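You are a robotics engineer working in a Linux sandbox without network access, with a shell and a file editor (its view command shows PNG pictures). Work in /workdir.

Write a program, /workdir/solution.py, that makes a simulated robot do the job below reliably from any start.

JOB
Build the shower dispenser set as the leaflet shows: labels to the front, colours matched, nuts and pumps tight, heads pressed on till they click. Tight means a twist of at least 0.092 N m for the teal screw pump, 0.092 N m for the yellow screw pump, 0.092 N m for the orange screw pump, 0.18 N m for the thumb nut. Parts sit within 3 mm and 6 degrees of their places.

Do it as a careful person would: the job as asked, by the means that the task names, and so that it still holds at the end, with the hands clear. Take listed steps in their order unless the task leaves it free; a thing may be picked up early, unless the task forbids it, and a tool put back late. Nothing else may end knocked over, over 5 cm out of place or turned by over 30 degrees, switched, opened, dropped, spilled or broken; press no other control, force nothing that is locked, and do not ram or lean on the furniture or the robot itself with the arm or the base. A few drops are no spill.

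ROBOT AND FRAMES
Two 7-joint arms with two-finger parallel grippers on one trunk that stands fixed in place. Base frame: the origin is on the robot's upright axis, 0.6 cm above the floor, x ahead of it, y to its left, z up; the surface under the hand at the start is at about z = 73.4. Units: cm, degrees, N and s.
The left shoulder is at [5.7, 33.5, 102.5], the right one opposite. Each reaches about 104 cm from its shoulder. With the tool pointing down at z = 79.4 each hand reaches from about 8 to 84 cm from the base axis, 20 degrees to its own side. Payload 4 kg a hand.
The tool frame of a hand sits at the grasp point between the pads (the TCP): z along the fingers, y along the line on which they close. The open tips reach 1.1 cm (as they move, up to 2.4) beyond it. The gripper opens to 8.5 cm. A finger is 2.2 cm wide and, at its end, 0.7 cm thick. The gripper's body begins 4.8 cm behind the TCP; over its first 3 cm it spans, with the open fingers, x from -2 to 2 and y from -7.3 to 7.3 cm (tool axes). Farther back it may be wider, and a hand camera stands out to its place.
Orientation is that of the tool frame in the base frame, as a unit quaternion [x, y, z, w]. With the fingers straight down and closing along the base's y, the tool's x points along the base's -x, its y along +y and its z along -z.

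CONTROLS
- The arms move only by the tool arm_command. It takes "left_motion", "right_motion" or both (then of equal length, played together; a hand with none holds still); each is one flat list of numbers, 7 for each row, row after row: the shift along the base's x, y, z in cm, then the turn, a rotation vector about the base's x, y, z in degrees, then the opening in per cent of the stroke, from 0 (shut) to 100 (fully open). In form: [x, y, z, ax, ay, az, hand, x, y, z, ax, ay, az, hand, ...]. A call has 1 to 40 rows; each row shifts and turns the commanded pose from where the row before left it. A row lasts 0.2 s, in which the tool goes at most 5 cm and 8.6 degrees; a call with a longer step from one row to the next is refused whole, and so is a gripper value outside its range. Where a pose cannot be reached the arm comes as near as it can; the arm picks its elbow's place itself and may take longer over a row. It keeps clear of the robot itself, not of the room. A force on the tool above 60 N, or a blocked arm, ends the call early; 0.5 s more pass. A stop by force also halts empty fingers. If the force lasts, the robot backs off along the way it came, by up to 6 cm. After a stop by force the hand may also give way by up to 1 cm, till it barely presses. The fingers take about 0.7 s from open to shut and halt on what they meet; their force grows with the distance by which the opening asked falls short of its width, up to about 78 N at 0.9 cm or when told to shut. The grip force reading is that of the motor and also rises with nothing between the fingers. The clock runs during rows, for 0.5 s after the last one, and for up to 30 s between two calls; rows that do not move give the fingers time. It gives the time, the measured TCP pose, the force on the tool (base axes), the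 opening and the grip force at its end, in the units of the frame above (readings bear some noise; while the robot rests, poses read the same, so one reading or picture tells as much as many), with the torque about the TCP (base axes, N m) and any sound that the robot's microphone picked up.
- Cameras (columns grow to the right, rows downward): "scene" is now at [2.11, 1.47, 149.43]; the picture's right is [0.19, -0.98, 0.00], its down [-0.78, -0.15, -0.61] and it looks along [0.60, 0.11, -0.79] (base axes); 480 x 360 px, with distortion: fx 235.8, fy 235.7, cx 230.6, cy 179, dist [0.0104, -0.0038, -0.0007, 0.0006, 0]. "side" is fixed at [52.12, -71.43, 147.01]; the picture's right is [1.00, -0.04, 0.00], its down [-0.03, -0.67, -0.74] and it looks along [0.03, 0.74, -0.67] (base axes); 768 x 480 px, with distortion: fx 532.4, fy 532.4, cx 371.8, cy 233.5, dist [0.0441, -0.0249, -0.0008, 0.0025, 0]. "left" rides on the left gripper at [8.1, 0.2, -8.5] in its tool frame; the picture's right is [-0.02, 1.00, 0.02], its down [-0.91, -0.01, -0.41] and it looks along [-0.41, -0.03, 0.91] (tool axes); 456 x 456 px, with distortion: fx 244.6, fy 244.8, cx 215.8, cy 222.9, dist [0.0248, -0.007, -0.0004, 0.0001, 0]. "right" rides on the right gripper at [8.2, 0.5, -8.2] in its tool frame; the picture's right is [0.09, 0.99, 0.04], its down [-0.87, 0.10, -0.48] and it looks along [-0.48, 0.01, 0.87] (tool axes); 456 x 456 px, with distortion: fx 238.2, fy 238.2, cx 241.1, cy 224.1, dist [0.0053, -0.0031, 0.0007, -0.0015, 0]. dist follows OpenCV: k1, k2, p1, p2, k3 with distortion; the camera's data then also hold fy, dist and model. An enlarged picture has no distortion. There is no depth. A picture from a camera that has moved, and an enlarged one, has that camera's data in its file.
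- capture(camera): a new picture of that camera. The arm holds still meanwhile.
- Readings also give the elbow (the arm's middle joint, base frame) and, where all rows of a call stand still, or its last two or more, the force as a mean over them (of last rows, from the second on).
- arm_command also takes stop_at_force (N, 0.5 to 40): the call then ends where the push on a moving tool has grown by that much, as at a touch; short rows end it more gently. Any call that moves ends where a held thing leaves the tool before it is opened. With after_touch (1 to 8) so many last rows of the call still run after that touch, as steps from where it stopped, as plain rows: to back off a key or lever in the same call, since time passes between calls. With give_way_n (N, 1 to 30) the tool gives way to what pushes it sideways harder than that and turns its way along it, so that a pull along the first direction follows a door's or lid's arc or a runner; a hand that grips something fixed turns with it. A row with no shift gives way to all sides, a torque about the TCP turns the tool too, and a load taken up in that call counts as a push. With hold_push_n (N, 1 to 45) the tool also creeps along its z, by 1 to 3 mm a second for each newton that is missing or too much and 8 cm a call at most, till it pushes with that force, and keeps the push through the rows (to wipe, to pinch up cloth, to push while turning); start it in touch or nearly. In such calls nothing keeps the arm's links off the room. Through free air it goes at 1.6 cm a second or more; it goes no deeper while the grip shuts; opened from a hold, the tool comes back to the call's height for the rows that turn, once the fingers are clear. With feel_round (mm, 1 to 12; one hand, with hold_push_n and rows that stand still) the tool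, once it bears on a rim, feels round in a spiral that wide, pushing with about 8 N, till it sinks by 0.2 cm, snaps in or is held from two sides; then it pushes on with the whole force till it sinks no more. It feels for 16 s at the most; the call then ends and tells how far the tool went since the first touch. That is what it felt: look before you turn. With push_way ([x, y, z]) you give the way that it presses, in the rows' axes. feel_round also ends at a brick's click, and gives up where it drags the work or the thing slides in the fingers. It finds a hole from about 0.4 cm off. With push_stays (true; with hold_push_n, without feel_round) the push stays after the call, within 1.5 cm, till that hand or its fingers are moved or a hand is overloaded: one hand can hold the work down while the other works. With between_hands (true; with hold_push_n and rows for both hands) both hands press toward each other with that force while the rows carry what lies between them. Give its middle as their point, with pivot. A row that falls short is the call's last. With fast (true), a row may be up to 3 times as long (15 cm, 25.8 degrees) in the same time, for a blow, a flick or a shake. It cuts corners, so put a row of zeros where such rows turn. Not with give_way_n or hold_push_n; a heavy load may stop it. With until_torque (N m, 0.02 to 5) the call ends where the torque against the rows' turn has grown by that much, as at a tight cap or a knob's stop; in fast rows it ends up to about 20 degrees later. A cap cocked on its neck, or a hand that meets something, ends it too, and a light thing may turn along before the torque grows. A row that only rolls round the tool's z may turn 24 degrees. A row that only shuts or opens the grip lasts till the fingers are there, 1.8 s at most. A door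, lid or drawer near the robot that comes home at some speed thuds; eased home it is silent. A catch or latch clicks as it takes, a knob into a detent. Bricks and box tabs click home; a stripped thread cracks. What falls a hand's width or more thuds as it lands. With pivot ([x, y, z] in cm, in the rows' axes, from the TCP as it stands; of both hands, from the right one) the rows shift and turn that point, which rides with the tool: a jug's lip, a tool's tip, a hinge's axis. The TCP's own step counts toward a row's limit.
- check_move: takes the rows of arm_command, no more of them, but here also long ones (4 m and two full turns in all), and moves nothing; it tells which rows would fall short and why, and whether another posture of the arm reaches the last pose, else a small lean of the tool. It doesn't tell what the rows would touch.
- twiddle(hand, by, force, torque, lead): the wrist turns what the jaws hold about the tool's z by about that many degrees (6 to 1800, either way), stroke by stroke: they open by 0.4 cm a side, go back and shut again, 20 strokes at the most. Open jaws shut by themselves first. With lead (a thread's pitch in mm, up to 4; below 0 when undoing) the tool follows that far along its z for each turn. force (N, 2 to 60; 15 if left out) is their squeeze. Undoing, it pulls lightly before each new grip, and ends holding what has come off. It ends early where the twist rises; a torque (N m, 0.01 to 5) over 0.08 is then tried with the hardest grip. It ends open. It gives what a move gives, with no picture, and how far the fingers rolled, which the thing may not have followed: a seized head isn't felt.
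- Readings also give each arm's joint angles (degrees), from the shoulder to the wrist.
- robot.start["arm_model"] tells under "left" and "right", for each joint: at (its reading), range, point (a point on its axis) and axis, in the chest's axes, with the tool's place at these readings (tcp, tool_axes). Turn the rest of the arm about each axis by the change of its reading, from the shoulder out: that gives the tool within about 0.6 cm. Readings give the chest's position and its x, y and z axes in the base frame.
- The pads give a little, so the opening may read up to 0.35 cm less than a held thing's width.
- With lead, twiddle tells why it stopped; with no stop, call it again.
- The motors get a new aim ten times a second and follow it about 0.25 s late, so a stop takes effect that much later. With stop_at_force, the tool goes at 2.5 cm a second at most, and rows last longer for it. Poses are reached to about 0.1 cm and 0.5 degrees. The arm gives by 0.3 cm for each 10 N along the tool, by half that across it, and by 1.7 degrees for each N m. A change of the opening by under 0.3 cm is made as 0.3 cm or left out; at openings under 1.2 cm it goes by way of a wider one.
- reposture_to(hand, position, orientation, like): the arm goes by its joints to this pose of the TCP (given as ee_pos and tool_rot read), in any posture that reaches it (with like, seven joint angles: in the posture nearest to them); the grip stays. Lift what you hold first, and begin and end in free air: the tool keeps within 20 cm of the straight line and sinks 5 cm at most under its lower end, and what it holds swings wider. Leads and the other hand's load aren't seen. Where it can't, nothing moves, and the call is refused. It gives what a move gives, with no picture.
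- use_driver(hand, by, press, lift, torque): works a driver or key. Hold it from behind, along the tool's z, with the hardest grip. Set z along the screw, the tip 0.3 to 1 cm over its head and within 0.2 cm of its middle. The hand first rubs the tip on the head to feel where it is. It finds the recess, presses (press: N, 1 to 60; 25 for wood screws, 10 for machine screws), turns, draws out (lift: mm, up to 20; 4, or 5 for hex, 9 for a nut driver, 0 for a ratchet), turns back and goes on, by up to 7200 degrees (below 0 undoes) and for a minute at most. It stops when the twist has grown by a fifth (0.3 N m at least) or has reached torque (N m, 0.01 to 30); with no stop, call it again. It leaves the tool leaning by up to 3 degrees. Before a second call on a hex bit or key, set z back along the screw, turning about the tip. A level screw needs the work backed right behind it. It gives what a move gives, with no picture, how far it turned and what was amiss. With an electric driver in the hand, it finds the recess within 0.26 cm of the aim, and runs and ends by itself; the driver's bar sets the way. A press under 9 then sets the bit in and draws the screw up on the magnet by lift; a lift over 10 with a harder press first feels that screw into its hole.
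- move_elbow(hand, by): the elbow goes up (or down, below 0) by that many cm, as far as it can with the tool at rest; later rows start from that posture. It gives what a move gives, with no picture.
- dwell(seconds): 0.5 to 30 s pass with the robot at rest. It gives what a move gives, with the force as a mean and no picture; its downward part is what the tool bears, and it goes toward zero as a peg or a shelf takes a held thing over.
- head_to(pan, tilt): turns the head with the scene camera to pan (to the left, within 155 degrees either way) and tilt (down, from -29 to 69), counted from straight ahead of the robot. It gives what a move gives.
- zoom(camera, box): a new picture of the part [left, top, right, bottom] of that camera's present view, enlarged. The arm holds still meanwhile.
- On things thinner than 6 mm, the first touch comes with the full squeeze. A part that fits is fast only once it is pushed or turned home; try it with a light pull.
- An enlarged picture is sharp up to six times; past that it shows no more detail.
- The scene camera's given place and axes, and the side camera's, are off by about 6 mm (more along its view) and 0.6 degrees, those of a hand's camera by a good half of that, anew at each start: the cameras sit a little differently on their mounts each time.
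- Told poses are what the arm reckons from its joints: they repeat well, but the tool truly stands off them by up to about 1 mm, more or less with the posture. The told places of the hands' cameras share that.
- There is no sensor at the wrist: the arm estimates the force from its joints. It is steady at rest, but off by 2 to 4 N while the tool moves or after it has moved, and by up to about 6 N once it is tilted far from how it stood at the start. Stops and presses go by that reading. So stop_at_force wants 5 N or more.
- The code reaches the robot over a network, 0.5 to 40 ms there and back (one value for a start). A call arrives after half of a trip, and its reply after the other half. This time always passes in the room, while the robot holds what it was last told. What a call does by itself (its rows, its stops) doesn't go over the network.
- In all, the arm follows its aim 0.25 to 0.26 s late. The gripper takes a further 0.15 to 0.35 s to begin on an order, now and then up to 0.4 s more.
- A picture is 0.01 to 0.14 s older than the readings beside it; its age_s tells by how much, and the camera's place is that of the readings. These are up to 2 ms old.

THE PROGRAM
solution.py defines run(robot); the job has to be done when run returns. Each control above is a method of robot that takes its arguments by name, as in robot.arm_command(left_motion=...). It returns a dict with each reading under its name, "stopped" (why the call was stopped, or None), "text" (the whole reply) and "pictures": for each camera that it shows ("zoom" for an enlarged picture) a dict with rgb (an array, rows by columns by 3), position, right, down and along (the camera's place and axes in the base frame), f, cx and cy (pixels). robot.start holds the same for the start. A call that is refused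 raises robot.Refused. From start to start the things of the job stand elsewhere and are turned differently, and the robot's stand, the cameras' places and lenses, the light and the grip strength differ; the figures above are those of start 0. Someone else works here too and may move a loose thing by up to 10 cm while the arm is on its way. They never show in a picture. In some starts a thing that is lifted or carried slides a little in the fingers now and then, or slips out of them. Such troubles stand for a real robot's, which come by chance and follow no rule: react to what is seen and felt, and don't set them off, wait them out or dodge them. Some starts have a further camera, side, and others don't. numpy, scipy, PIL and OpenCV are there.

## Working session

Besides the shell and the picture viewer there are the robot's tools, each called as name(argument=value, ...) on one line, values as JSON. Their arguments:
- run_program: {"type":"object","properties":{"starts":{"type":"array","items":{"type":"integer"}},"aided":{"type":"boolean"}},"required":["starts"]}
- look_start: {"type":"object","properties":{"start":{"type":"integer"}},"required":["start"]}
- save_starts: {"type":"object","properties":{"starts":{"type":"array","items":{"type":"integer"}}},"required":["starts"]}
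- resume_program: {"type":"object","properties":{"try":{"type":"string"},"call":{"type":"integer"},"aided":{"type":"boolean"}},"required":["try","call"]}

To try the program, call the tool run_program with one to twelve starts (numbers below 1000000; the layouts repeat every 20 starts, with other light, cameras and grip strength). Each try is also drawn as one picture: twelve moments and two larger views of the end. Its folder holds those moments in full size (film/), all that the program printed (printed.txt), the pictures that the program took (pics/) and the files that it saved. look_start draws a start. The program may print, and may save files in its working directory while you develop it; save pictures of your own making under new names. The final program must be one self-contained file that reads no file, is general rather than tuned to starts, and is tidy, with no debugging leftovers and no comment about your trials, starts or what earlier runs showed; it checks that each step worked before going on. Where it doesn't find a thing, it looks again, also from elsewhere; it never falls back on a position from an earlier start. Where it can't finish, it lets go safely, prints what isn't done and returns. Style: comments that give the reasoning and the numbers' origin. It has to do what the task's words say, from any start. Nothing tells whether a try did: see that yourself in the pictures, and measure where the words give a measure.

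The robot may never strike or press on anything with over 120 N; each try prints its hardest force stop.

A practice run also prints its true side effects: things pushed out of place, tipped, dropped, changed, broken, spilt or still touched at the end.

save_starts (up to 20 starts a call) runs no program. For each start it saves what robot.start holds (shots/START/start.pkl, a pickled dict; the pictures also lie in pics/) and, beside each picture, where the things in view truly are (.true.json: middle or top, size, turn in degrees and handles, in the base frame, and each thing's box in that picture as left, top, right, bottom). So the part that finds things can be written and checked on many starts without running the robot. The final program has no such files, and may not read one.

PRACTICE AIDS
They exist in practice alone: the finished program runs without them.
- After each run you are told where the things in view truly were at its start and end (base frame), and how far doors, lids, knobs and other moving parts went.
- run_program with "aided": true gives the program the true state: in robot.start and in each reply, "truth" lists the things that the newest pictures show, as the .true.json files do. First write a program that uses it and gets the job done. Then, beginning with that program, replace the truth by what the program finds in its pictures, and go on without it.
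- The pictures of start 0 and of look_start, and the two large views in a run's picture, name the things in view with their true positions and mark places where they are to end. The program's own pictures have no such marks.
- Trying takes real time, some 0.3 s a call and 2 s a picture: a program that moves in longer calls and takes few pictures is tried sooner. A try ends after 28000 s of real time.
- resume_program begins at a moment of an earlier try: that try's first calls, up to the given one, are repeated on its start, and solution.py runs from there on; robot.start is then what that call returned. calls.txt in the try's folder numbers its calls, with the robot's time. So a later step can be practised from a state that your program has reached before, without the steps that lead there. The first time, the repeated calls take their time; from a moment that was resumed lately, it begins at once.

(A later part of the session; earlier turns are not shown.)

run_program(starts=[207,210,211,212,213,214,215,216,217,218,219,220])

```text
start 207: the program ran to its end; ended at 2063 s after 1393 calls; force stops 0; side effects: none; picture: runs/044_start207/film.png
truly, at the start (base frame, cm): dispenser stand middle [65.5, 22.4, 79.3], turned -71.0 degrees; shampoo refill flask middle [68.6, 39.5, 79.0], turned 138.0 degrees; conditioner refill flask middle [43.7, -3.3, 79.0], turned -154.0 degrees; shower gel refill flask middle [68.8, 5.6, 79.0], turned -91.0 degrees; lock bar middle [39.7, 28.3, 75.4], turned 71.0 degrees; drip dish middle [58.5, -7.9, 74.4], turned 90.0 degrees; bamboo drip grid middle [49.0, 29.3, 74.4], turned -95.0 degrees; thumb nut middle [58.1, -38.7, 74.3], turned -44.0 degrees; thumb nut middle [43.5, -40.2, 74.3], turned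 -112.0 degrees; teal screw pump middle [72.4, -25.7, 80.8], turned -103.0 degrees; yellow screw pump middle [73.1, -19.8, 80.8], turned 52.0 degrees; orange screw pump middle [73.8, -13.8, 80.8], turned 10.0 degrees; teal pump head middle [60.3, -21.6, 74.6], turned -40.0 degrees; yellow pump head middle [38.7, -24.8, 74.6], turned 139.0 degrees; orange pump head middle [50.4, -21.9, 74.6], turned -71.0 degrees; lock bar rest middle [39.3, 28.2, 74.5], turned -92.0 degrees
truly, at the end (base frame, cm): dispenser stand middle [65.5, 22.4, 79.3], turned -71.0 degrees; shampoo refill flask middle [66.2, 28.9, 79.9], turned -72.0 degrees; conditioner refill flask middle [68.0, 23.3, 79.9], turned -72.0 degrees; shower gel refill flask middle [70.0, 17.5, 79.9], turned -72.0 degrees; lock bar middle [68.1, 23.2, 83.6], turned 108.0 degrees; drip dish middle [62.7, 21.5, 75.3], turned 108.0 degrees; bamboo drip grid middle [62.8, 21.5, 75.7], turned -72.0 degrees; thumb nut middle [64.7, 33.4, 84.4], turned 102.0 degrees; thumb nut middle [71.5, 13.1, 84.4], turned -1.0 degrees; teal screw pump middle [66.2, 28.9, 81.4], turned 72.0 degrees; yellow screw pump middle [68.0, 23.3, 81.4], turned -101.0 degrees; orange screw pump middle [70.0, 17.5, 81.4], turned 155.0 degrees; teal pump head middle [65.2, 28.6, 87.1], turned -71.0 degrees; yellow pump head middle [67.0, 22.9, 87.1], turned -72.0 degrees; orange pump head middle [68.9, 17.2, 87.1], turned -72.0 degrees
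DONE ['second thumb nut: it does not sit right', 'teal head: it has not clicked', 'yellow head: it has not clicked'] 2610s
312 MB

start 210: the program ran to its end; ended at 1623 s after 998 calls; force stops 0; side effects: none; picture: runs/044_start210/film.png
truly, at the start (base frame, cm): dispenser stand middle [45.1, -1.3, 78.9], turned -15.0 degrees; shampoo refill flask middle [76.1, 20.9, 78.6], turned 175.0 degrees; conditioner refill flask middle [58.4, 12.4, 78.6], turned -48.0 degrees; shower gel refill flask middle [50.5, 48.5, 78.6], turned -16.0 degrees; lock bar middle [46.0, 25.1, 75.0], turned 123.0 degrees; drip dish middle [32.2, -17.4, 74.0], turned -97.0 degrees; bamboo drip grid middle [35.6, 21.3, 74.0], turned -98.0 degrees; thumb nut middle [51.5, -13.5, 73.9], turned -16.0 degrees; thumb nut middle [37.2, -23.7, 73.9], turned -90.0 degrees; teal screw pump middle [58.1, -26.7, 80.4], turned -34.0 degrees; yellow screw pump middle [56.7, -38.7, 80.4], turned -42.0 degrees; orange screw pump middle [57.4, -32.7, 80.4], turned 140.0 degrees; teal pump head middle [43.3, -25.8, 74.2], turned 138.0 degrees; yellow pump head middle [48.8, -36.4, 74.2], turned 131.0 degrees; orange pump head middle [50.5, -21.7, 74.2], turned -18.0 degrees; pump rack middle [57.4, -32.7, 78.1], turned -97.0 degrees
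truly, at the end (base frame, cm): dispenser stand middle [45.0, -1.3, 78.9], turned -18.0 degrees; shampoo refill flask middle [40.1, 3.1, 79.5], turned -18.0 degrees; conditioner refill flask middle [45.8, 1.3, 79.5], turned -19.0 degrees; shower gel refill flask middle [51.5, -0.6, 79.5], turned -19.0 degrees; lock bar middle [45.8, 1.3, 83.2], turned 162.0 degrees; drip dish middle [44.1, -4.1, 74.9], turned -18.0 degrees; bamboo drip grid middle [44.0, -4.0, 75.3], turned -18.0 degrees; thumb nut middle [35.6, 4.6, 84.0], turned -129.0 degrees; thumb nut middle [56.0, -2.0, 84.0], turned -175.0 degrees; teal screw pump middle [40.1, 3.1, 81.0], turned -65.0 degrees; yellow screw pump middle [45.8, 1.3, 81.0], turned -53.0 degrees; orange screw pump middle [51.5, -0.6, 81.0], turned -101.0 degrees; teal pump head middle [39.8, 2.1, 86.8], turned -17.0 degrees; yellow pump head middle [45.5, 0.3, 86.8], turned -18.0 degrees; orange pump head middle [51.2, -1.6, 86.8], turned -18.0 degrees; pump rack middle [57.4, -32.7, 78.1], turned -97.0 degrees
DONE ['teal head: it has not clicked'] 2095s
326 MB

start 211: the program ran to its end; ended at 1739 s after 1078 calls; force stops 0; side effects: none; picture: runs/044_start211/film.png
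truly, at the start (base frame, cm): dispenser stand middle [51.2, 12.6, 79.7], turned -93.0 degrees; shampoo refill flask middle [67.2, 40.9, 79.4], turned -30.0 degrees; conditioner refill flask middle [63.9, 17.7, 79.4], turned 118.0 degrees; shower gel refill flask middle [65.4, 29.7, 79.4], turned 81.0 degrees; lock bar middle [36.8, 30.3, 75.6], turned -94.0 degrees; drip dish middle [45.7, 43.0, 74.6], turned 92.0 degrees; bamboo drip grid middle [34.9, 14.2, 74.6], turned -9.0 degrees; thumb nut middle [33.3, -7.5, 74.5], turned -84.0 degrees; thumb nut middle [45.6, -25.3, 74.5], turned -116.0 degrees; teal screw pump middle [63.4, -7.4, 81.2], turned -21.0 degrees; yellow screw pump middle [63.9, -19.8, 81.2], turned -17.0 degrees; orange screw pump middle [63.7, -13.6, 81.2], turned 48.0 degrees; teal pump head middle [50.1, -14.3, 74.9], turned 66.0 degrees; yellow pump head middle [52.0, -5.2, 74.9], turned -105.0 degrees; orange pump head middle [41.3, -15.5, 74.9], turned -125.0 degrees; pump rack middle [63.7, -13.6, 78.9], turned -87.0 degrees
truly, at the end (base frame, cm): dispenser stand middle [51.2, 12.7, 79.7], turned -95.0 degrees; shampoo refill flask middle [54.5, 18.6, 80.3], turned -97.0 degrees; conditioner refill flask middle [53.9, 12.4, 80.3], turned -97.0 degrees; shower gel refill flask middle [53.4, 6.2, 80.3], turned -97.0 degrees; lock bar middle [54.0, 12.4, 84.2], turned -96.0 degrees; drip dish middle [48.2, 13.0, 75.6], turned -96.0 degrees; bamboo drip grid middle [48.3, 13.0, 76.0], turned -96.0 degrees; thumb nut middle [52.9, 1.4, 85.0], turned -98.0 degrees; thumb nut middle [55.0, 23.4, 85.0], turned -96.0 degrees; teal screw pump middle [54.5, 18.6, 81.8], turned -45.0 degrees; yellow screw pump middle [53.9, 12.4, 81.8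], turned 108.0 degrees; orange screw pump middle [53.4, 6.2, 81.8], turned 84.0 degrees; teal pump head middle [53.4, 18.7, 87.8], turned -96.0 degrees; yellow pump head middle [52.8, 12.5, 87.8], turned -95.0 degrees; orange pump head middle [52.2, 6.3, 87.8], turned -96.0 degrees; lock bar rest middle [37.0, 30.2, 74.6], turned 97.0 degrees
DONE ['bamboo grid: it is no longer where it was'] 2354s
323 MB

start 212: the program ran to its end; ended at 1689 s after 1056 calls; force stops 0; side effects: none; picture: runs/044_start212/film.png
truly, at the start (base frame, cm): dispenser stand middle [61.6, 7.6, 80.1], turned -93.0 degrees; shampoo refill flask middle [56.3, 48.4, 79.8], turned 157.0 degrees; conditioner refill flask middle [67.7, 29.6, 79.8], turned 5.0 degrees; shower gel refill flask middle [41.3, 20.1, 79.8], turned -172.0 degrees; lock bar middle [48.2, 39.5, 76.2], turned 108.0 degrees; drip dish middle [43.8, 5.6, 75.2], turned -123.0 degrees; bamboo drip grid middle [38.3, -17.5, 75.2], turned 97.0 degrees; thumb nut middle [45.0, -13.4, 75.1], turned -105.0 degrees; thumb nut middle [56.1, -20.7, 75.1], turned 162.0 degrees; teal screw pump middle [68.3, -20.0, 81.6], turned 52.0 degrees; yellow screw pump middle [69.6, -14.2, 81.6], turned -88.0 degrees; orange screw pump middle [67.0, -25.9, 81.6], turned 90.0 degrees; teal pump head middle [44.0, -9.1, 75.5], turned -61.0 degrees; yellow pump head middle [54.6, -25.3, 75.5], turned -93.0 degrees; orange pump head middle [45.6, -23.8, 75.5], turned 142.0 degrees; pump rack middle [68.3, -20.0, 79.3], turned -103.0 degrees
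truly, at the end (base frame, cm): dispenser stand middle [61.8, 7.5, 80.1], turned -95.0 degrees; shampoo refill flask middle [65.0, 13.2, 80.7], turned -96.0 degrees; conditioner refill flask middle [64.4, 7.3, 80.7], turned -96.0 degrees; shower gel refill flask middle [63.9, 1.4, 80.7], turned -96.0 degrees; lock bar middle [64.4, 7.3, 84.4], turned -96.0 degrees; drip dish middle [58.9, 7.8, 76.2], turned 85.0 degrees; bamboo drip grid middle [58.8, 7.8, 76.5], turned 85.0 degrees; thumb nut middle [65.5, 17.9, 85.2], turned 124.0 degrees; thumb nut middle [63.4, -3.3, 85.2], turned 94.0 degrees; teal screw pump middle [65.0, 13.2, 82.2], turned -26.0 degrees; yellow screw pump middle [64.4, 7.3, 82.2], turned -167.0 degrees; orange screw pump middle [63.9, 1.4, 82.2], turned -20.0 degrees; teal pump head middle [63.9, 13.3, 87.9], turned -95.0 degrees; yellow pump head middle [63.3, 7.4, 87.9], turned -95.0 degrees; orange pump head middle [62.8, 1.5, 87.9], turned -95.0 degrees; lock bar rest middle [48.6, 39.6, 75.3], turned -86.0 degrees
DONE ['teal head: it has not clicked', 'yellow head: it has not clicked'] 2231s
318 MB

start 213: the program ran to its end; ended at 1603 s after 972 calls; force stops 0; side effects: none; picture: runs/044_start213/film.png
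truly, at the start (base frame, cm): dispenser stand middle [49.7, 5.4, 80.8], turned -101.0 degrees; shampoo refill flask middle [70.0, 38.4, 80.4], turned -96.0 degrees; conditioner refill flask middle [37.4, 17.7, 80.4], turned -69.0 degrees; shower gel refill flask middle [55.6, 36.6, 80.4], turned 16.0 degrees; lock bar middle [47.2, 39.9, 76.2], turned -72.0 degrees; drip dish middle [67.2, 5.3, 75.3], turned -108.0 degrees; bamboo drip grid middle [33.2, 0.3, 75.3], turned 71.0 degrees; thumb nut middle [29.5, -20.8, 75.2], turned -56.0 degrees; thumb nut middle [30.4, -30.0, 75.2], turned -112.0 degrees; teal screw pump middle [62.6, -29.5, 82.4], turned -141.0 degrees; yellow screw pump middle [61.1, -16.4, 82.4], turned -163.0 degrees; orange screw pump middle [61.8, -22.9, 82.4], turned -74.0 degrees; teal pump head middle [45.5, -19.1, 75.6], turned 119.0 degrees; yellow pump head middle [35.4, -33.3, 75.6], turned -132.0 degrees; orange pump head middle [41.0, -22.9, 75.6], turned -135.0 degrees; pump rack middle [61.8, -22.9, 79.9], turned -84.0 degrees
truly, at the end (base frame, cm): dispenser stand middle [49.8, 5.5, 80.8], turned -102.0 degrees; shampoo refill flask middle [54.1, 11.3, 81.4], turned -103.0 degrees; conditioner refill flask middle [52.7, 4.8, 81.4], turned -103.0 degrees; shower gel refill flask middle [51.4, -1.7, 81.4], turned -103.0 degrees; lock bar middle [52.7, 4.9, 85.5], turned 79.0 degrees; drip dish middle [46.6, 6.1, 76.4], turned -102.0 degrees; bamboo drip grid middle [46.7, 6.1, 76.8], turned 78.0 degrees; thumb nut middle [55.1, 16.4, 86.4], turned -146.0 degrees; thumb nut middle [50.3, -6.7, 86.4], turned 37.0 degrees; teal screw pump middle [54.1, 11.3, 83.0], turned -107.0 degrees; yellow screw pump middle [52.7, 4.8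, 83.0], turned 170.0 degrees; orange screw pump middle [51.4, -1.7, 83.0], turned -130.0 degrees; teal pump head middle [52.9, 11.6, 89.5], turned -102.0 degrees; yellow pump head middle [51.5, 5.1, 89.4], turned -102.0 degrees; orange pump head middle [50.2, -1.4, 89.4], turned -102.0 degrees; lock bar rest middle [47.2, 39.6, 75.3], turned -76.0 degrees
DONE [] 2260s
320 MB

start 214: the program ran to its end; ended at 1587 s after 972 calls; force stops 0; side effects: none; picture: runs/044_start214/film.png
truly, at the start (base frame, cm): dispenser stand middle [46.8, 5.0, 80.2], turned -99.0 degrees; shampoo refill flask middle [69.8, 32.5, 79.9], turned 161.0 degrees; conditioner refill flask middle [60.2, 24.6, 79.9], turned 87.0 degrees; shower gel refill flask middle [59.5, 0.8, 79.9], turned -45.0 degrees; lock bar middle [48.8, 32.8, 75.7], turned -73.0 degrees; drip dish middle [36.1, 20.6, 74.8], turned -94.0 degrees; bamboo drip grid middle [28.3, -5.2, 74.8], turned 66.0 degrees; thumb nut middle [27.6, -22.1, 74.7], turned -98.0 degrees; thumb nut middle [35.3, -21.2, 74.7], turned -124.0 degrees; teal screw pump middle [55.9, -33.1, 81.8], turned 4.0 degrees; yellow screw pump middle [55.1, -20.0, 81.8], turned -100.0 degrees; orange screw pump middle [55.5, -26.6, 81.8], turned -137.0 degrees; teal pump head middle [34.6, -27.1, 75.1], turned -141.0 degrees; yellow pump head middle [43.8, -20.9, 75.1], turned -84.0 degrees; orange pump head middle [44.4, -13.9, 75.1], turned -88.0 degrees; pump rack middle [55.5, -26.6, 79.4], turned -87.0 degrees
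truly, at the end (base frame, cm): dispenser stand middle [46.8, 5.0, 80.2], turned -100.0 degrees; shampoo refill flask middle [50.9, 10.9, 80.9], turned -101.0 degrees; conditioner refill flask middle [49.7, 4.4, 80.9], turned -101.0 degrees; shower gel refill flask middle [48.5, -2.0, 80.9], turned -101.0 degrees; lock bar middle [49.7, 4.4, 84.9], turned -100.0 degrees; drip dish middle [43.7, 5.6, 75.9], turned 80.0 degrees; bamboo drip grid middle [43.8, 5.6, 76.3], turned 80.0 degrees; thumb nut middle [51.8, 16.0, 85.8], turned -49.0 degrees; thumb nut middle [47.6, -7.0, 85.8], turned -111.0 degrees; teal screw pump middle [50.9, 10.9, 82.5], turned -34.0 degrees; yellow screw pump middle [49.7, 4.4, 82.5], turned -108.0 degrees; orange screw pump middle [48.5, -2.0, 82.5], turned 155.0 degrees; teal pump head middle [49.7, 11.1, 88.8], turned -100.0 degrees; yellow pump head middle [48.5, 4.6, 88.8], turned -100.0 degrees; orange pump head middle [47.3, -1.8, 88.8], turned -100.0 degrees; lock bar rest middle [48.7, 32.6, 74.8], turned -74.0 degrees
DONE ['yellow head: it has not clicked'] 2171s
321 MB

start 215: the program ran to its end; ended at 1792 s after 1115 calls; force stops 0; side effects: none; picture: runs/044_start215/film.png
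truly, at the start (base frame, cm): dispenser stand middle [52.5, 21.1, 78.8], turned -70.0 degrees; shampoo refill flask middle [56.4, 42.5, 78.5], turned 180.0 degrees; conditioner refill flask middle [63.6, 31.4, 78.5], turned 171.0 degrees; shower gel refill flask middle [73.9, 65.4, 78.5], turned 75.0 degrees; lock bar middle [42.4, 55.6, 74.7], turned 105.0 degrees; drip dish middle [33.1, 30.6, 73.8], turned -64.0 degrees; bamboo drip grid middle [38.2, 13.6, 73.8], turned -3.0 degrees; thumb nut middle [36.5, -8.3, 73.7], turned -58.0 degrees; thumb nut middle [45.3, -13.2, 73.7], turned -57.0 degrees; teal screw pump middle [65.6, -2.8, 80.3], turned -110.0 degrees; yellow screw pump middle [66.2, -9.0, 80.3], turned -42.0 degrees; orange screw pump middle [66.8, -15.1, 80.3], turned 116.0 degrees; teal pump head middle [40.4, -5.4, 74.0], turned 124.0 degrees; yellow pump head middle [39.9, 5.5, 74.0], turned -91.0 degrees; orange pump head middle [59.2, -12.6, 74.0], turned 84.0 degrees; lock bar rest middle [42.9, 55.2, 73.8], turned -83.0 degrees
truly, at the end (base frame, cm): dispenser stand middle [52.4, 21.1, 78.8], turned -71.0 degrees; shampoo refill flask middle [53.1, 27.8, 79.5], turned -72.0 degrees; conditioner refill flask middle [55.1, 22.0, 79.5], turned -72.0 degrees; shower gel refill flask middle [57.1, 16.1, 79.5], turned -71.0 degrees; lock bar middle [55.1, 22.0, 83.3], turned 109.0 degrees; drip dish middle [49.6, 20.2, 74.7], turned -71.0 degrees; bamboo drip grid middle [49.5, 20.1, 75.1], turned -71.0 degrees; thumb nut middle [51.5, 32.4, 84.1], turned 137.0 degrees; thumb nut middle [58.7, 11.6, 84.1], turned 107.0 degrees; teal screw pump middle [53.1, 27.8, 81.0], turned 54.0 degrees; yellow screw pump middle [55.1, 22.0, 81.0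], turned -178.0 degrees; orange screw pump middle [57.1, 16.1, 81.0], turned 160.0 degrees; teal pump head middle [52.0, 27.5, 86.9], turned -71.0 degrees; yellow pump head middle [54.0, 21.6, 86.9], turned -71.0 degrees; orange pump head middle [56.0, 15.8, 86.9], turned -71.0 degrees; lock bar rest middle [42.9, 55.2, 73.8], turned -83.0 degrees
DONE ['second thumb nut: it is no longer where it was', 'teal head: it has not clicked', 'yellow head: it has not clicked'] 2284s
318 MB

start 216: the program ran to its end; ended at 2708 s after 1531 calls; force stops 0; side effects: none; picture: runs/044_start216/film.png
truly, at the start (base frame, cm): dispenser stand middle [53.6, 0.0, 80.3], turned 7.0 degrees; shampoo refill flask middle [62.3, 30.8, 80.0], turned 97.0 degrees; conditioner refill flask middle [36.4, 35.3, 80.0], turned 105.0 degrees; shower gel refill flask middle [49.8, 43.0, 80.0], turned 32.0 degrees; lock bar middle [51.0, 28.3, 76.2], turned -116.0 degrees; drip dish middle [39.5, 20.0, 75.3], turned -87.0 degrees; bamboo drip grid middle [36.4, -21.0, 75.3], turned 87.0 degrees; thumb nut middle [42.8, -25.4, 75.2], turned -100.0 degrees; thumb nut middle [49.9, -32.9, 75.2], turned -147.0 degrees; teal screw pump middle [61.0, -21.7, 81.8], turned 52.0 degrees; yellow screw pump middle [63.9, -16.3, 81.8], turned 134.0 degrees; orange screw pump middle [66.9, -11.0, 81.8], turned -84.0 degrees; teal pump head middle [42.2, -15.5, 75.6], turned 25.0 degrees; yellow pump head middle [52.3, -15.9, 75.6], turned -84.0 degrees; orange pump head middle [55.2, -28.6, 75.6], turned -22.0 degrees; pump rack middle [63.9, -16.3, 79.5], turned -119.0 degrees
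truly, at the end (base frame, cm): dispenser stand middle [53.7, 0.1, 80.3], turned 7.0 degrees; shampoo refill flask middle [47.3, 2.1, 80.9], turned 6.0 degrees; conditioner refill flask middle [53.3, 2.8, 80.9], turned 6.0 degrees; shower gel refill flask middle [59.4, 3.5, 80.9], turned 6.0 degrees; lock bar middle [53.4, 2.7, 84.7], turned 6.0 degrees; drip dish middle [54.0, -2.9, 76.3], turned 7.0 degrees; bamboo drip grid middle [54.0, -2.9, 76.7], turned -173.0 degrees; thumb nut middle [64.1, 4.0, 85.5], turned 41.0 degrees; thumb nut middle [42.6, 1.6, 85.5], turned 31.0 degrees; teal screw pump middle [47.3, 2.1, 82.4], turned -97.0 degrees; yellow screw pump middle [53.3, 2.8, 82.4], turned -106.0 degrees; orange screw pump middle [59.4, 3.5, 82.4], turned 93.0 degrees; teal pump head middle [47.4, 1.0, 88.3], turned 7.0 degrees; yellow pump head middle [53.4, 1.7, 88.3], turned 6.0 degrees; orange pump head middle [59.5, 2.4, 88.3], turned 7.0 degrees; lock bar rest middle [50.7, 28.4, 75.3], turned -123.0 degrees
DONE ['teal head: it slipped out of the fingers', 'teal head: it has not clicked', 'yellow head: it slipped out of the fingers', 'yellow head: a finger met something on the way down', 'yellow head: a finger met something on the way down', 'yellow head: a finger met something on the way down', 'yellow head: it is nowhere to be seen', 'yellow head: it has not clicked'] 3518s
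323 MB

start 217: the program ran to its end; ended at 1822 s after 1175 calls; force stops 0; side effects: none; picture: runs/044_start217/film.png
truly, at the start (base frame, cm): dispenser stand middle [61.5, 3.5, 80.9], turned 179.0 degrees; shampoo refill flask middle [40.4, 30.2, 80.6], turned -17.0 degrees; conditioner refill flask middle [64.5, 26.7, 80.6], turned -116.0 degrees; shower gel refill flask middle [40.9, 40.7, 80.6], turned -147.0 degrees; lock bar middle [51.4, 43.6, 76.4], turned -74.0 degrees; drip dish middle [43.2, -4.2, 75.5], turned 98.0 degrees; bamboo drip grid middle [43.1, 19.3, 75.5], turned 158.0 degrees; thumb nut middle [47.9, -20.9, 75.4], turned -98.0 degrees; thumb nut middle [40.4, -24.3, 75.4], turned -65.0 degrees; teal screw pump middle [68.7, -24.3, 82.5], turned -38.0 degrees; yellow screw pump middle [70.7, -11.3, 82.5], turned 38.0 degrees; orange screw pump middle [69.7, -17.8, 82.5], turned 129.0 degrees; teal pump head middle [56.7, -13.6, 75.8], turned -82.0 degrees; yellow pump head middle [56.6, -28.6, 75.8], turned 78.0 degrees; orange pump head middle [57.8, -21.1, 75.8], turned -28.0 degrees; lock bar rest middle [51.6, 43.2, 75.5], turned -96.0 degrees
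truly, at the end (base frame, cm): dispenser stand middle [61.5, 3.5, 80.9], turned 180.0 degrees; shampoo refill flask middle [68.1, 0.4, 81.6], turned 179.0 degrees; conditioner refill flask middle [61.5, 0.5, 81.6], turned 179.0 degrees; shower gel refill flask middle [54.9, 0.5, 81.6], turned 179.0 degrees; lock bar middle [61.5, 0.4, 85.6], turned 0.0 degrees; drip dish middle [61.5, 6.6, 76.5], turned 180.0 degrees; bamboo drip grid middle [61.4, 6.6, 76.9], turned 180.0 degrees; thumb nut middle [49.7, 0.5, 86.5], turned -33.0 degrees; thumb nut middle [73.2, 0.4, 86.5], turned -57.0 degrees; teal screw pump middle [68.1, 0.4, 83.2], turned 8.0 degrees; yellow screw pump middle [61.5, 0.5, 83.2], turned 175.0 degrees; orange screw pump middle [54.9, 0.5, 83.2], turned 27.0 degrees; teal pump head middle [68.1, 1.6, 89.6], turned 179.0 degrees; yellow pump head middle [61.5, 1.7, 89.6], turned 179.0 degrees; orange pump head middle [54.9, 1.7, 89.5], turned 180.0 degrees; lock bar rest middle [51.6, 43.2, 75.5], turned -96.0 degrees
DONE [] 2374s
323 MB

start 218: the program ran to its end; ended at 1909 s after 1340 calls; force stops 0; side effects: none; picture: runs/044_start218/film.png
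truly, at the start (base frame, cm): dispenser stand middle [60.8, 22.6, 79.9], turned -7.0 degrees; shampoo refill flask middle [59.4, 35.2, 79.6], turned 50.0 degrees; conditioner refill flask middle [72.4, 36.6, 79.6], turned -10.0 degrees; shower gel refill flask middle [38.0, 28.6, 79.6], turned 89.0 degrees; lock bar middle [47.1, 46.0, 75.6], turned 79.0 degrees; drip dish middle [42.2, 13.7, 74.6], turned 90.0 degrees; bamboo drip grid middle [66.5, 8.1, 74.6], turned -156.0 degrees; thumb nut middle [47.2, -2.9, 74.5], turned 56.0 degrees; thumb nut middle [41.3, -11.9, 74.5], turned -112.0 degrees; teal screw pump middle [69.9, -8.1, 81.5], turned -46.0 degrees; yellow screw pump middle [70.7, -21.1, 81.5], turned -87.0 degrees; orange screw pump middle [70.3, -14.6, 81.5], turned 17.0 degrees; teal pump head middle [48.5, -20.9, 74.9], turned -78.0 degrees; yellow pump head middle [60.8, -16.3, 74.9], turned 110.0 degrees; orange pump head middle [56.8, -3.4, 74.9], turned 157.0 degrees; pump rack middle [70.3, -14.6, 79.1], turned -87.0 degrees
truly, at the end (base frame, cm): dispenser stand middle [60.7, 22.7, 79.9], turned -9.0 degrees; shampoo refill flask middle [54.7, 26.6, 80.6], turned -10.0 degrees; conditioner refill flask middle [61.1, 25.6, 80.6], turned -10.0 degrees; shower gel refill flask middle [67.6, 24.6, 80.6], turned -10.0 degrees; lock bar middle [61.1, 25.6, 84.6], turned -9.0 degrees; drip dish middle [60.2, 19.5, 75.6], turned 171.0 degrees; bamboo drip grid middle [60.2, 19.5, 76.0], turned 171.0 degrees; thumb nut middle [72.6, 23.8, 85.5], turned 42.0 degrees; thumb nut middle [49.7, 27.4, 85.5], turned -111.0 degrees; teal screw pump middle [54.7, 26.6, 82.2], turned -128.0 degrees; yellow screw pump middle [61.1, 25.6, 82.2],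 turned 65.0 degrees; orange screw pump middle [67.6, 24.6, 82.2], turned -94.0 degrees; teal pump head middle [54.6, 25.4, 88.4], turned -9.0 degrees; yellow pump head middle [61.0, 24.4, 88.4], turned -9.0 degrees; orange pump head middle [67.4, 23.4, 88.4], turned -9.0 degrees; lock bar rest middle [47.0, 45.7, 74.6], turned -107.0 degrees
DONE [] 2688s
303 MB

start 219: the program ran to its end; ended at 2006 s after 1228 calls; force stops 0; side effects: none; picture: runs/044_start219/film.png
truly, at the start (base frame, cm): dispenser stand middle [59.2, 13.7, 79.9], turned 87.0 degrees; shampoo refill flask middle [44.3, 26.4, 79.6], turned 97.0 degrees; conditioner refill flask middle [61.8, 37.4, 79.6], turned 104.0 degrees; shower gel refill flask middle [73.5, 44.7, 79.6], turned -162.0 degrees; lock bar middle [46.0, 44.6, 75.5], turned -108.0 degrees; drip dish middle [37.8, 6.4, 74.6], turned -108.0 degrees; bamboo drip grid middle [34.1, 27.5, 74.6], turned 75.0 degrees; thumb nut middle [40.5, -6.4, 74.5], turned -104.0 degrees; thumb nut middle [35.9, -15.7, 74.5], turned -93.0 degrees; teal screw pump middle [64.2, -18.7, 81.5], turned 26.0 degrees; yellow screw pump middle [65.0, -25.1, 81.5], turned 5.0 degrees; orange screw pump middle [63.4, -12.2, 81.5], turned -83.0 degrees; teal pump head middle [46.1, -20.9, 74.8], turned -123.0 degrees; yellow pump head middle [50.0, -12.2, 74.8], turned -112.0 degrees; orange pump head middle [41.2, -14.6, 74.8], turned -63.0 degrees; lock bar rest middle [46.2, 45.1, 74.6], turned -98.0 degrees
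truly, at the end (base frame, cm): dispenser stand middle [59.2, 13.7, 79.9], turned 87.0 degrees; shampoo refill flask middle [55.9, 7.4, 80.6], turned 87.0 degrees; conditioner refill flask middle [56.2, 13.9, 80.6], turned 87.0 degrees; shower gel refill flask middle [56.5, 20.4, 80.6], turned 86.0 degrees; lock bar middle [56.3, 13.9, 84.6], turned 87.0 degrees; drip dish middle [62.3, 13.6, 75.6], turned -93.0 degrees; bamboo drip grid middle [62.2, 13.5, 76.0], turned 87.0 degrees; thumb nut middle [55.7, 2.3, 85.4], turned -104.0 degrees; thumb nut middle [56.8, 25.5, 85.4], turned -92.0 degrees; teal screw pump middle [55.9, 7.4, 82.2], turned -117.0 degrees; yellow screw pump middle [56.2, 13.9, 82.2], turned -109.0 degrees; orange screw pump middle [56.5, 20.4, 82.2], turned 169.0 degrees; teal pump head middle [57.1, 7.3, 88.4], turned 87.0 degrees; yellow pump head middle [57.4, 13.8, 88.4], turned 87.0 degrees; orange pump head middle [57.7, 20.3, 88.4], turned 87.0 degrees; lock bar rest middle [46.2, 45.1, 74.6], turned -98.0 degrees
DONE ['teal head: it has not clicked', 'teal head: it slipped out of the fingers', 'yellow head: it has not clicked'] 2927s
310 MB

start 220: the program ran to its end; ended at 1775 s after 1094 calls; force stops 0; side effects: none; picture: runs/044_start220/film.png
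truly, at the start (base frame, cm): dispenser stand middle [64.5, 10.3, 79.0], turned 15.0 degrees; shampoo refill flask middle [71.7, 35.6, 78.7], turned 25.0 degrees; conditioner refill flask middle [49.4, 31.1, 78.7], turned -68.0 degrees; shower gel refill flask middle [56.5, 26.4, 78.7], turned -134.0 degrees; lock bar middle [74.1, 23.7, 75.1], turned 166.0 degrees; drip dish middle [53.9, 47.9, 74.1], turned 100.0 degrees; bamboo drip grid middle [54.7, -27.8, 74.1], turned 147.0 degrees; thumb nut middle [51.7, -6.7, 74.0], turned -121.0 degrees; thumb nut middle [62.8, -5.6, 74.0], turned -135.0 degrees; teal screw pump middle [76.0, -8.2, 80.4], turned 136.0 degrees; yellow screw pump middle [75.7, -14.2, 80.4], turned -93.0 degrees; orange screw pump middle [76.3, -2.2, 80.4], turned -114.0 degrees; teal pump head middle [50.1, 0.4, 74.3], turned -147.0 degrees; yellow pump head middle [66.5, 1.9, 74.3], turned -61.0 degrees; orange pump head middle [65.1, -16.3, 74.3], turned 86.0 degrees; lock bar rest middle [73.9, 24.0, 74.1], turned 170.0 degrees
truly, at the end (base frame, cm): dispenser stand middle [64.1, 9.8, 79.0], turned 7.0 degrees; shampoo refill flask middle [57.7, 11.8, 79.6], turned 7.0 degrees; conditioner refill flask middle [63.7, 12.6, 79.6], turned 7.0 degrees; shower gel refill flask middle [69.7, 13.3, 79.6], turned 6.0 degrees; lock bar middle [63.7, 12.5, 83.3], turned -173.0 degrees; drip dish middle [64.4, 7.0, 75.0], turned 7.0 degrees; bamboo drip grid middle [64.4, 7.0, 75.4], turned -172.0 degrees; thumb nut middle [74.3, 13.9, 84.1], turned -14.0 degrees; thumb nut middle [53.1, 11.2, 84.1], turned -116.0 degrees; teal screw pump middle [57.7, 11.8, 81.1], turned -122.0 degrees; yellow screw pump middle [63.7, 12.6, 81.1],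 turned -20.0 degrees; orange screw pump middle [69.7, 13.3, 81.1], turned 18.0 degrees; teal pump head middle [57.9, 10.7, 86.8], turned 8.0 degrees; yellow pump head middle [63.8, 11.5, 86.8], turned 7.0 degrees; orange pump head middle [69.8, 12.2, 86.8], turned 8.0 degrees
DONE ['teal head: it has not clicked', 'yellow head: it has not clicked'] 2370s
326 MB
```

```bash
cd /workdir; sort -k3 -n /tmp/mem.log | head -2; wc -l /tmp/mem.log; for d in runs/044_*; do echo $d; grep -h "^   press\|blocked" $d/log.txt | cut -c1-150; done
```

```text
18:48:24 MemAvailable: 872496 kB
18:48:21 MemAvailable: 872608 kB
1214 /tmp/mem.log
runs/044_start207
   press True False [ 0.02 -0.03  0.72 -0.05 -0.19  0.04] [-1.4  0.  -0.7]
   press True True [ 0.06  0.01 -0.03 -0.   -0.41  0.17] [-1.9 -0.1  0.4]
   press True False [ 0.    0.01  0.45  0.17 -0.09  0.32] [-2.8 -1.2 -0.8]
   press True True [ 0.02  0.03  0.06  0.45 -0.15  0.14] [-2.2 -0.9 -0.6]
   press True True [-0.01 -0.    0.03  0.1  -0.51 -0.19] [-0.1  0.5  1.1]
runs/044_start210
   press True False [ 0.08 -0.05  0.45  0.25  0.3  -0.06] [-0.8  0.6  0. ]
   press True True [ 0.03 -0.1   0.03 -0.18 -0.02  0.28] [-0.5  0.9  2.2]
   press True True [ 0.04 -0.01  0.06 -0.4   0.05  0.03] [0.8 2.8 0.1]
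   press True True [-0.04  0.02  0.01  0.08 -0.03 -0.02] [0.4 2.6 1.7]
runs/044_start211
   press True True [-0.   -0.01  0.05  0.25 -0.1  -0.24] [-2.6 -3.   1.8]
   press True True [ 0.01  0.01  0.05  0.19 -0.02  0.21] [-2.3 -2.2  1.3]
   press True True [ 0.02  0.07  0.07 -0.01 -0.29  0.06] [-1.  -4.2  0.9]
runs/044_start212
   press True False [ 0.   -0.03  0.62 -0.07 -0.18  0.03] [0.9 0.8 0.5]
   press True True [-0.05 -0.03  0.02  0.08 -0.37  0.1 ] [0.2 0.2 0.8]
   press True False [ 0.08  0.02  0.6   0.34 -0.13 -0.02] [0.6 1.4 0.9]
   press True True [-0.05 -0.06  0.08  0.37 -0.02  0.03] [1.8 0.8 0.7]
   press True True [ 0.    0.04  0.06 -0.05  0.01  0.3 ] [-0.6 -0.5 -0.6]
runs/044_start213
   press True True [ 0.03 -0.03  0.16 -0.23  0.2   0.09] [0.2 0.7 0.7]
   press True True [-0.01  0.03 -0.01 -0.02 -0.12 -0.07] [0.6 1.6 0.7]
   press True True [ 0.04 -0.01  0.07  0.   -0.32 -0.26] [ 1.3 -0.5  2.5]
runs/044_start214
   press False False [-0.   -0.01  0.8   0.44  0.46  0.  ] [ 0.4 -0.2  1.4]
   press True True [-0.04 -0.08 -0.01  0.14  0.25 -0.07] [ 0.5 -1.4 -0.8]
   press True False [-0.03 -0.02  0.52  0.12  0.04  0.15] [-2.4  1.2  0.6]
   press True True [ 0.11 -0.05  0.08  0.05 -0.16  0.26] [-2.2  1.3  1.1]
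   press True True [-0.02  0.02 -0.04  0.2  -0.39  0.04] [-1.9  2.4  0.7]
runs/044_start215
   press True False [-0.02 -0.04  0.57 -0.21 -0.36  0.17] [-0.2  0.5 -0.8]
   press True True [ 0.08 -0.01  0.06  0.48 -0.21  0.12] [0.7 0.  1.5]
   press True False [ 0.05  0.04  0.37 -0.1  -0.05  0.28] [-1.8  0.7 -0.3]
   press True True [ 0.05 -0.    0.07  0.2  -0.49  0.08] [-0.9 -0.5 -0.2]
   press True True [ 0.06 -0.04  0.06  0.32 -0.13 -0.11] [-0.5 -0.9  0.9]
runs/044_start216
   press True False [ 0.01  0.11  0.74 -0.01  0.37  0.19] [ 0.6 -0.7  2.3]
   press True True [ 0.03 -0.    0.04 -0.12  0.7   0.19] [0.5 0.4 2. ]
   press True False [-0.02 -0.    0.41 -0.35 -0.01 -0.39] [1.1 0.  1.9]
   press True True [ 0.02 -0.03  0.05 -0.68 -0.29  0.05] [ 0.2 -0.4  2.5]
   press True True [-0.01  0.01  0.04  0.28 -0.14 -0.01] [-2.6  0.3  0.7]
runs/044_start217
   press True True [ 0.01 -0.03 -0.    0.08 -0.06  0.29] [-0.6  0.1  0.9]
   press True True [-0.05 -0.03  0.13  0.7  -0.14 -0.36] [-0.1  1.4  1.7]
   press True True [-0.03  0.02  0.    0.11 -0.19  0.24] [0.1 1.6 3.6]
runs/044_start218
   press True True [ 0.05  0.01  0.07  0.09 -0.01 -0.16] [-1.1 -0.4  2.1]
   press True True [ 0.    0.08  0.07 -0.01  0.2  -0.21] [-3.6 -0.8  0.8]
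   press True True [-0.03 -0.05  0.05  0.17 -0.07 -0.05] [-1.6  0.3  1.4]
runs/044_start219
   press True False [ 0.02  0.01  0.69  0.01 -0.13 -0.29] [ 1.5 -0.1  2.4]
   press True True [-0.09 -0.   -0.02 -0.05 -0.05 -0.09] [ 0.5 -0.8  2.1]
   press True False [-0.    0.05  0.54  0.04  0.17 -0.04] [ 1.7 -1.2  1.8]
   press True True [ 0.11 -0.06  0.03 -0.06 -0.54  0.05] [-0.9 -1.3 -0.2]
   press True True [ 0.01 -0.01  0.05  0.05 -0.33  0.3 ] [-0.2 -1.2  0.4]
runs/044_start220
   press True False [ 0.01 -0.01  0.74 -0.18  0.07 -0.08] [ 0.4 -0.9  0.4]
   press True True [-0.07  0.05  0.12 -0.33  0.09  0.14] [ 2.8 -1.5  0.5]
   press True False [ 0.05  0.    0.69 -0.12  0.15  0.09] [ 3.  -1.2 -0.7]
   press True True [-0.04  0.03  0.05  0.06  0.03 -0.22] [ 2.2 -0.8  0.1]
   press True True [ 0.05 -0.02  0.03  0.2  -0.2   0.19] [ 2.9 -0.5  1.5]
```

```bash
cd /workdir; awk '/saved teal_head/,/saved yellow_head/' runs/044_start216/log.txt | cut -c1-230 | grep -v "^   route" | head -90
```

```text
== saved teal_head call 1119 t 1778.3
plan yellow head left cost 0.2 w 2.1 lean 0  to [53.35  2.79 87.35] yaw 7 tilt 0
   fit151 look q=0.64 d [ 0.13 -0.04  0.    0.    0.   -2.09] at [ 53.41 -15.8   74.62] yaw -84.4 size 0.985 0.2s
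   fit152 look q=0.54 d [-0.04  0.01  0.    0.    0.    0.13] at [ 53.38 -15.8   74.62] yaw -84.3 size 0.985 0.1s
   #1130 t=1797 arm_command {} l [53.37, -16.16, 84.72] F [-0.9, 0.0, 0.7] M [-0.09, 0.05, -0.11] w 0.6 0.9 stopped in row 7 (left hand): the held thing left the tool; the commanded pose is now the measured one
SETBACK   File "solution.py", line 1725, in cruise     arm.move(*self.bench.route(arm, pose), step=ROW_CM if arm.load is None else 2.0)     ~~~~~~~~^^^^^^^^^^^^^^^^^^^^^^^^^^^^^^^^^^^^^^^^^^^^^^^^^^^^^^^^^^^^^^^^^^^^^^^^   File "s
== saved sb3 call 1130 t 1796.7
yellow head: it slipped out of the fingers
   fit153 refit_stand q=0.60 d [ 0.17 -0.61  0.    0.    0.    0.08] at [53.66  0.04 74.62] yaw 6.5 size 0.985 0.9s
yellow head(0) 0.38; yellow head(1) 0.39; survey fit154 ('teal', 'yellow', 'orange') missing [] doubtful ['carton', 'yellow head']
yellow head(1) 0.25; best 0.39; inspect fit155 yellow head [58.73 -6.59 75.84] yaw 131 tilt 90
plan yellow head right cost 16.9 w 1.8 lean 23 RELAY to [ 55.3  -13.45  75.66] yaw -60 tilt 90
   fit156 look q=0.48 d [ 0.02 -0.05  0.    0.   -0.    0.83] at [58.75 -6.64 75.84] yaw 131.6 size 0.985 0.2s
   fit157 look q=0.54 d [-0.03  0.01  0.    0.    0.   -0.2 ] at [58.72 -6.63 75.84] yaw 131.4 size 0.985 0.1s
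   #1163 t=1890 arm_command {'stop_at_force': 7.0} r [58.58, -7.68, 78.65] F [-2.1, 0.9, 3.1] M [-0.12, -0.51, -0.06] w 3.8 0.1 stopped in row 7 (right hand): force
   #1164 t=1891 arm_command {'stop_at_force': 7.0} r [58.5, -7.76, 78.66] F [-3.6, -0.2, 2.3] M [-0.21, -0.5, -0.01] w 3.8 0.0 stopped in row 4 (right hand): force
SETBACK   File "solution.py", line 2215, in fetch     self.pick(part, grasp)     ~~~~~~~~~^^^^^^^^^^^^^   File "solution.py", line 2123, in pick     self.take_hold(part, grasp)     ~~~~~~~~~~~~~~^^^^^^^^^^^^^   File "solution.py",
== saved sb4 call 1164 t 1891.3
yellow head: a finger met something on the way down
UNWIND left [  5.7  49.5 -70.1  81.5  46.5  81.  103.9] [-29.1  22.8  14.1  65.2  -5.3  92.4  41.8]
   fit158 refit_stand q=0.59 d [ 0.15 -0.61  0.    0.    0.    0.12] at [53.64  0.04 74.62] yaw 6.5 size 0.985 0.9s
survey fit159 ('teal', 'yellow', 'orange') missing [] doubtful ['carton', 'yellow head']
yellow head(1) 0.27; best 0.41; inspect fit160 yellow head [58.73 -6.61 75.82] yaw 131 tilt 90
plan yellow head right cost 17.8 w 1.8 lean 23 RELAY to [ 55.3  -13.45  75.66] yaw -60 tilt 90
   fit161 look q=0.48 d [ 0.03 -0.08  0.    0.   -0.    0.92] at [58.77 -6.68 75.82] yaw 131.9 size 0.985 0.2s
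   fit162 look q=0.53 d [-0.04  0.07  0.    0.    0.   -0.18] at [58.72 -6.62 75.82] yaw 131.7 size 0.985 0.1s
   #1197 t=1981 arm_command {'stop_at_force': 7.0} r [58.49, -7.69, 78.7] F [-3.3, 0.6, 1.7] M [-0.27, -0.59, 0.11] w 3.8 0.1 stopped in row 7 (right hand): force
   #1198 t=1982 arm_command {'stop_at_force': 7.0} r [58.55, -7.76, 78.63] F [-3.3, 1.5, 1.8] M [-0.25, -0.53, 0.02] w 3.8 0.1 stopped in row 5 (right hand): force
SETBACK   File "solution.py", line 2215, in fetch     self.pick(part, grasp)     ~~~~~~~~~^^^^^^^^^^^^^   File "solution.py", line 2123, in pick     self.take_hold(part, grasp)     ~~~~~~~~~~~~~~^^^^^^^^^^^^^   File "solution.py",
== saved sb5 call 1198 t 1982.2
yellow head: a finger met something on the way down
UNWIND left [  5.7  48.9 -69.   81.6  45.6  80.1 104.5] [-30.3  22.8  12.3  65.1  -4.8  92.5  41.3]
   fit163 refit_stand q=0.60 d [ 0.16 -0.6   0.    0.    0.    0.12] at [53.65  0.05 74.62] yaw 6.5 size 0.985 1.0s
survey fit164 ('teal', 'yellow', 'orange') missing [] doubtful ['carton', 'yellow head']
yellow head(1) 0.24; best 0.36; inspect fit165 yellow head [58.74 -6.62 75.82] yaw 131 tilt 90
plan yellow head right cost 18.8 w 1.8 lean 23 RELAY to [ 55.3  -13.45  75.66] yaw -60 tilt 90
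   fit166 look q=0.48 d [ 0.02 -0.04  0.   -0.    0.    0.84] at [58.76 -6.66 75.82] yaw 131.7 size 0.985 0.2s
   fit167 look q=0.53 d [-0.03  0.02  0.    0.    0.   -0.1 ] at [58.73 -6.64 75.82] yaw 131.6 size 0.985 0.1s
   #1232 t=2072 arm_command {'stop_at_force': 7.0} r [58.54, -7.72, 78.64] F [-4.0, 1.3, 2.0] M [-0.24, -0.61, -0.12] w 3.8 0.1 stopped in row 7 (right hand): force
   #1233 t=2074 arm_command {'stop_at_force': 7.0} r [58.49, -7.74, 78.64] F [-3.5, 0.9, 2.4] M [-0.05, -0.68, 0.02] w 3.8 0.1 stopped in row 5 (right hand): force
SETBACK   File "solution.py", line 2215, in fetch     self.pick(part, grasp)     ~~~~~~~~~^^^^^^^^^^^^^   File "solution.py", line 2123, in pick     self.take_hold(part, grasp)     ~~~~~~~~~~~~~~^^^^^^^^^^^^^   File "solution.py",
== saved sb6 call 1233 t 2073.5
yellow head: a finger met something on the way down
UNWIND left [  5.7  49.2 -69.6  81.5  46.   80.7 104.6] [-29.5  22.8  13.5  65.2  -5.2  92.5  41.7]
   fit168 refit_stand q=0.60 d [ 0.16 -0.61  0.    0.    0.    0.12] at [53.65  0.04 74.62] yaw 6.5 size 0.985 0.9s
survey fit169 ('teal', 'yellow', 'orange') missing [] doubtful ['carton', 'yellow head']
yellow head(1) 0.30; best 0.30; inspect fit170 yellow head None
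yellow head(1) 0.31; best 0.48; inspect fit171 yellow head [58.74 -6.59 75.76] yaw 130 tilt 91
yellow head(1) 0.21; best 0.33; inspect fit172 yellow head None
yellow head(1) 0.36; best 0.45; inspect fit173 yellow head [58.73 -6.59 75.75] yaw 129 tilt 91
yellow head(1) 0.22; best 0.30; inspect fit174 yellow head None
UNWIND left [ -1.5  51.6 -66.2  73.3  46.4  83.1  99.6] [-29.9  22.9  12.9  65.   -5.1  92.6  41.4]
yellow head(1) 0.15; best 0.15; inspect fit175 yellow head None
yellow head(1) 0.00; best 0.00; inspect fit176 yellow head None
yellow head(1) 0.05; best 0.00; inspect fit177 yellow head None
yellow head(1) 0.00; best 0.00; inspect fit178 yellow head None
yellow head(1) 0.00; best 0.00; inspect fit179 yellow head None
yellow head(1) 0.00; best 0.00; inspect fit180 yellow head None
yellow head(1) 0.00; best 0.00; inspect fit181 yellow head None
yellow head(1) 0.00; best 0.00; inspect fit182 yellow head None
yellow head(1) 0.00; best 0.00; inspect fit183 yellow head None
SETBACK   File "solution.py", line 2666, in _install     try: _inst(self,part,place)          ~~~~~^^^^^^^^^^^^^^^^^   File "solution.py", line 2434, in install     self.find(part, self.last_seen, self.seat_pose(Pose(place)))     
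== saved sb7 call 1342 t 2363.4
yellow head: it is nowhere to be seen
   fit184 refit_stand q=0.60 d [ 0.17 -0.6   0.    0.    0.    0.1 ] at [53.65  0.05 74.62] yaw 6.5 size 0.985 0.9s
yellow head(0) 0.37; yellow head(1) 0.38; survey fit185 ('teal', 'yellow', 'orange') missing [] doubtful ['carton', 'yellow head']
yellow head(1) 0.28; best 0.33; inspect fit186 yellow head None
yellow head(1) 0.30; best 0.46; inspect fit187 yellow head [58.72 -6.59 75.78] yaw 130 tilt 91
yellow head(1) 0.23; best 0.36; inspect fit188 yellow head [58.73 -6.59 75.84] yaw 130 tilt 91
plan yellow head left cost 19.4 w 1.8 lean 1 RELAY to [ 55.3  -13.45  75.66] yaw -60 tilt 90
   fit189 look q=0.55 d [-0.03 -0.05  0.   -0.   -0.   -0.68] at [58.7  -6.64 75.84] yaw 129.6 size 0.985 0.2s
   fit190 look q=0.60 d [ 0.1  -0.    0.    0.    0.   -0.16] at [58.8  -6.65 75.84] yaw 129.4 size 0.985 0.1s
   fit191 see_load q=0.59 d [ 0.03 -0.13 -0.03 -0.21  0.07 -0.67] at [-0.16 -0.9  -0.24] yaw 178.3 size 0.985 0.1s
   fit192 <genexpr> q=0.67 d [ 0.02 -0.   -0.1   0.03 11.11 -0.18] at [-0.13 -0.9  -0.33] yaw 179.1 size 0.985 0.1s
   fit193 <genexpr> q=0.68 d [ 0.02 -0.   -0.09  0.09 15.91 -0.13] at [-0.13 -0.9  -0.32] yaw 179.2 size 0.985 0.1s
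plan yellow head left cost 8.0 w 4.2 lean 46  to [ 53.47 -12.08  74.62] yaw 30 tilt 0
   fit194 look q=0.57 d [-0.24  0.48  0.   -0.   -0.    1.32] at [ 55.06 -12.97  75.66] yaw -58.7 size 0.985 0.1s
   fit195 look q=0.52 d [ 0.17 -0.04  0.    0.   -0.   -2.62] at [ 55.23 -13.02  75.66] yaw -61.3 size 0.985 0.1s
   fit196 see_load q=0.65 d [-0.05 -0.25  0.08 -0.53  1.4  -0.29] at [-0.81 -1.14 -1.3 ] yaw -175.5 size 0.985 0.1s
   fit197 <genexpr> q=0.71 d [ 0.08  0.05  0.09  1.23 -2.27 -0.03] at [-0.73 -1.09 -1.21] yaw -175.5 size 0.985 0.1s
   fit198 <genexpr> q=0.72 d [ 0.09  0.06  0.11  1.44 -2.29 -0.07] at [-0.73 -1.08 -1.2 ] yaw -175.6 size 0.985 0.1s
plan yellow head left cost 0.2 w 2.1 lean 0  to [53.34  2.8  87.35] yaw 7 tilt 0
   fit199 look q=0.69 d [-0.05 -0.01  0.    0.    0.    0.06] at [ 53.42 -12.08  74.62] yaw 30.1 size 0.985 0.2s
   fit200 look q=0.61 d [ 0.03 -0.02  0.    0.    0.   -0.39] at [ 53.45 -12.1   74.62] yaw 29.7 size 0.985 0.1s
   fit201 see_load q=0.67 d [-0.06 -0.04  0.05  0.05  0.23  0.17] at [-0.08  0.   -1.22] yaw -89.9 size 0.985 0.1s
   fit202 <genexpr> q=0.68 d [-0.02  0.    0.02  0.03  0.17 -0.03] at [-0.09  0.01 -1.2 ] yaw -89.9 size 0.985 0.1s
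   fit203 <genexpr> q=0.68 d [-0.02  0.    0.02  0.02  0.14 -0.  ] at [-0.09  0.01 -1.2 ] yaw -89.9 size 0.985 0.1s
   fit204 see_stand q=0.61 d [ 0.03 -0.01  0.    0.    0.    0.  ] at [53.68  0.04 74.62] yaw 6.5 size 0.985 0.5s
   fit205 see_stand q=0.61 d [ 0.03 -0.01  0.    0.    0.    0.01] at [53.68  0.04 74.62] yaw 6.5 size 0.985 0.9s
   #1436 t=2569 arm_command {'stop_at_force': 5} l [53.39, 2.8, 90.79] F [0.4, 0.9, 2.4] M [0.01, 0.22, 0.08] w 2.07 37.8 stopped in row 10 (left hand): force
```

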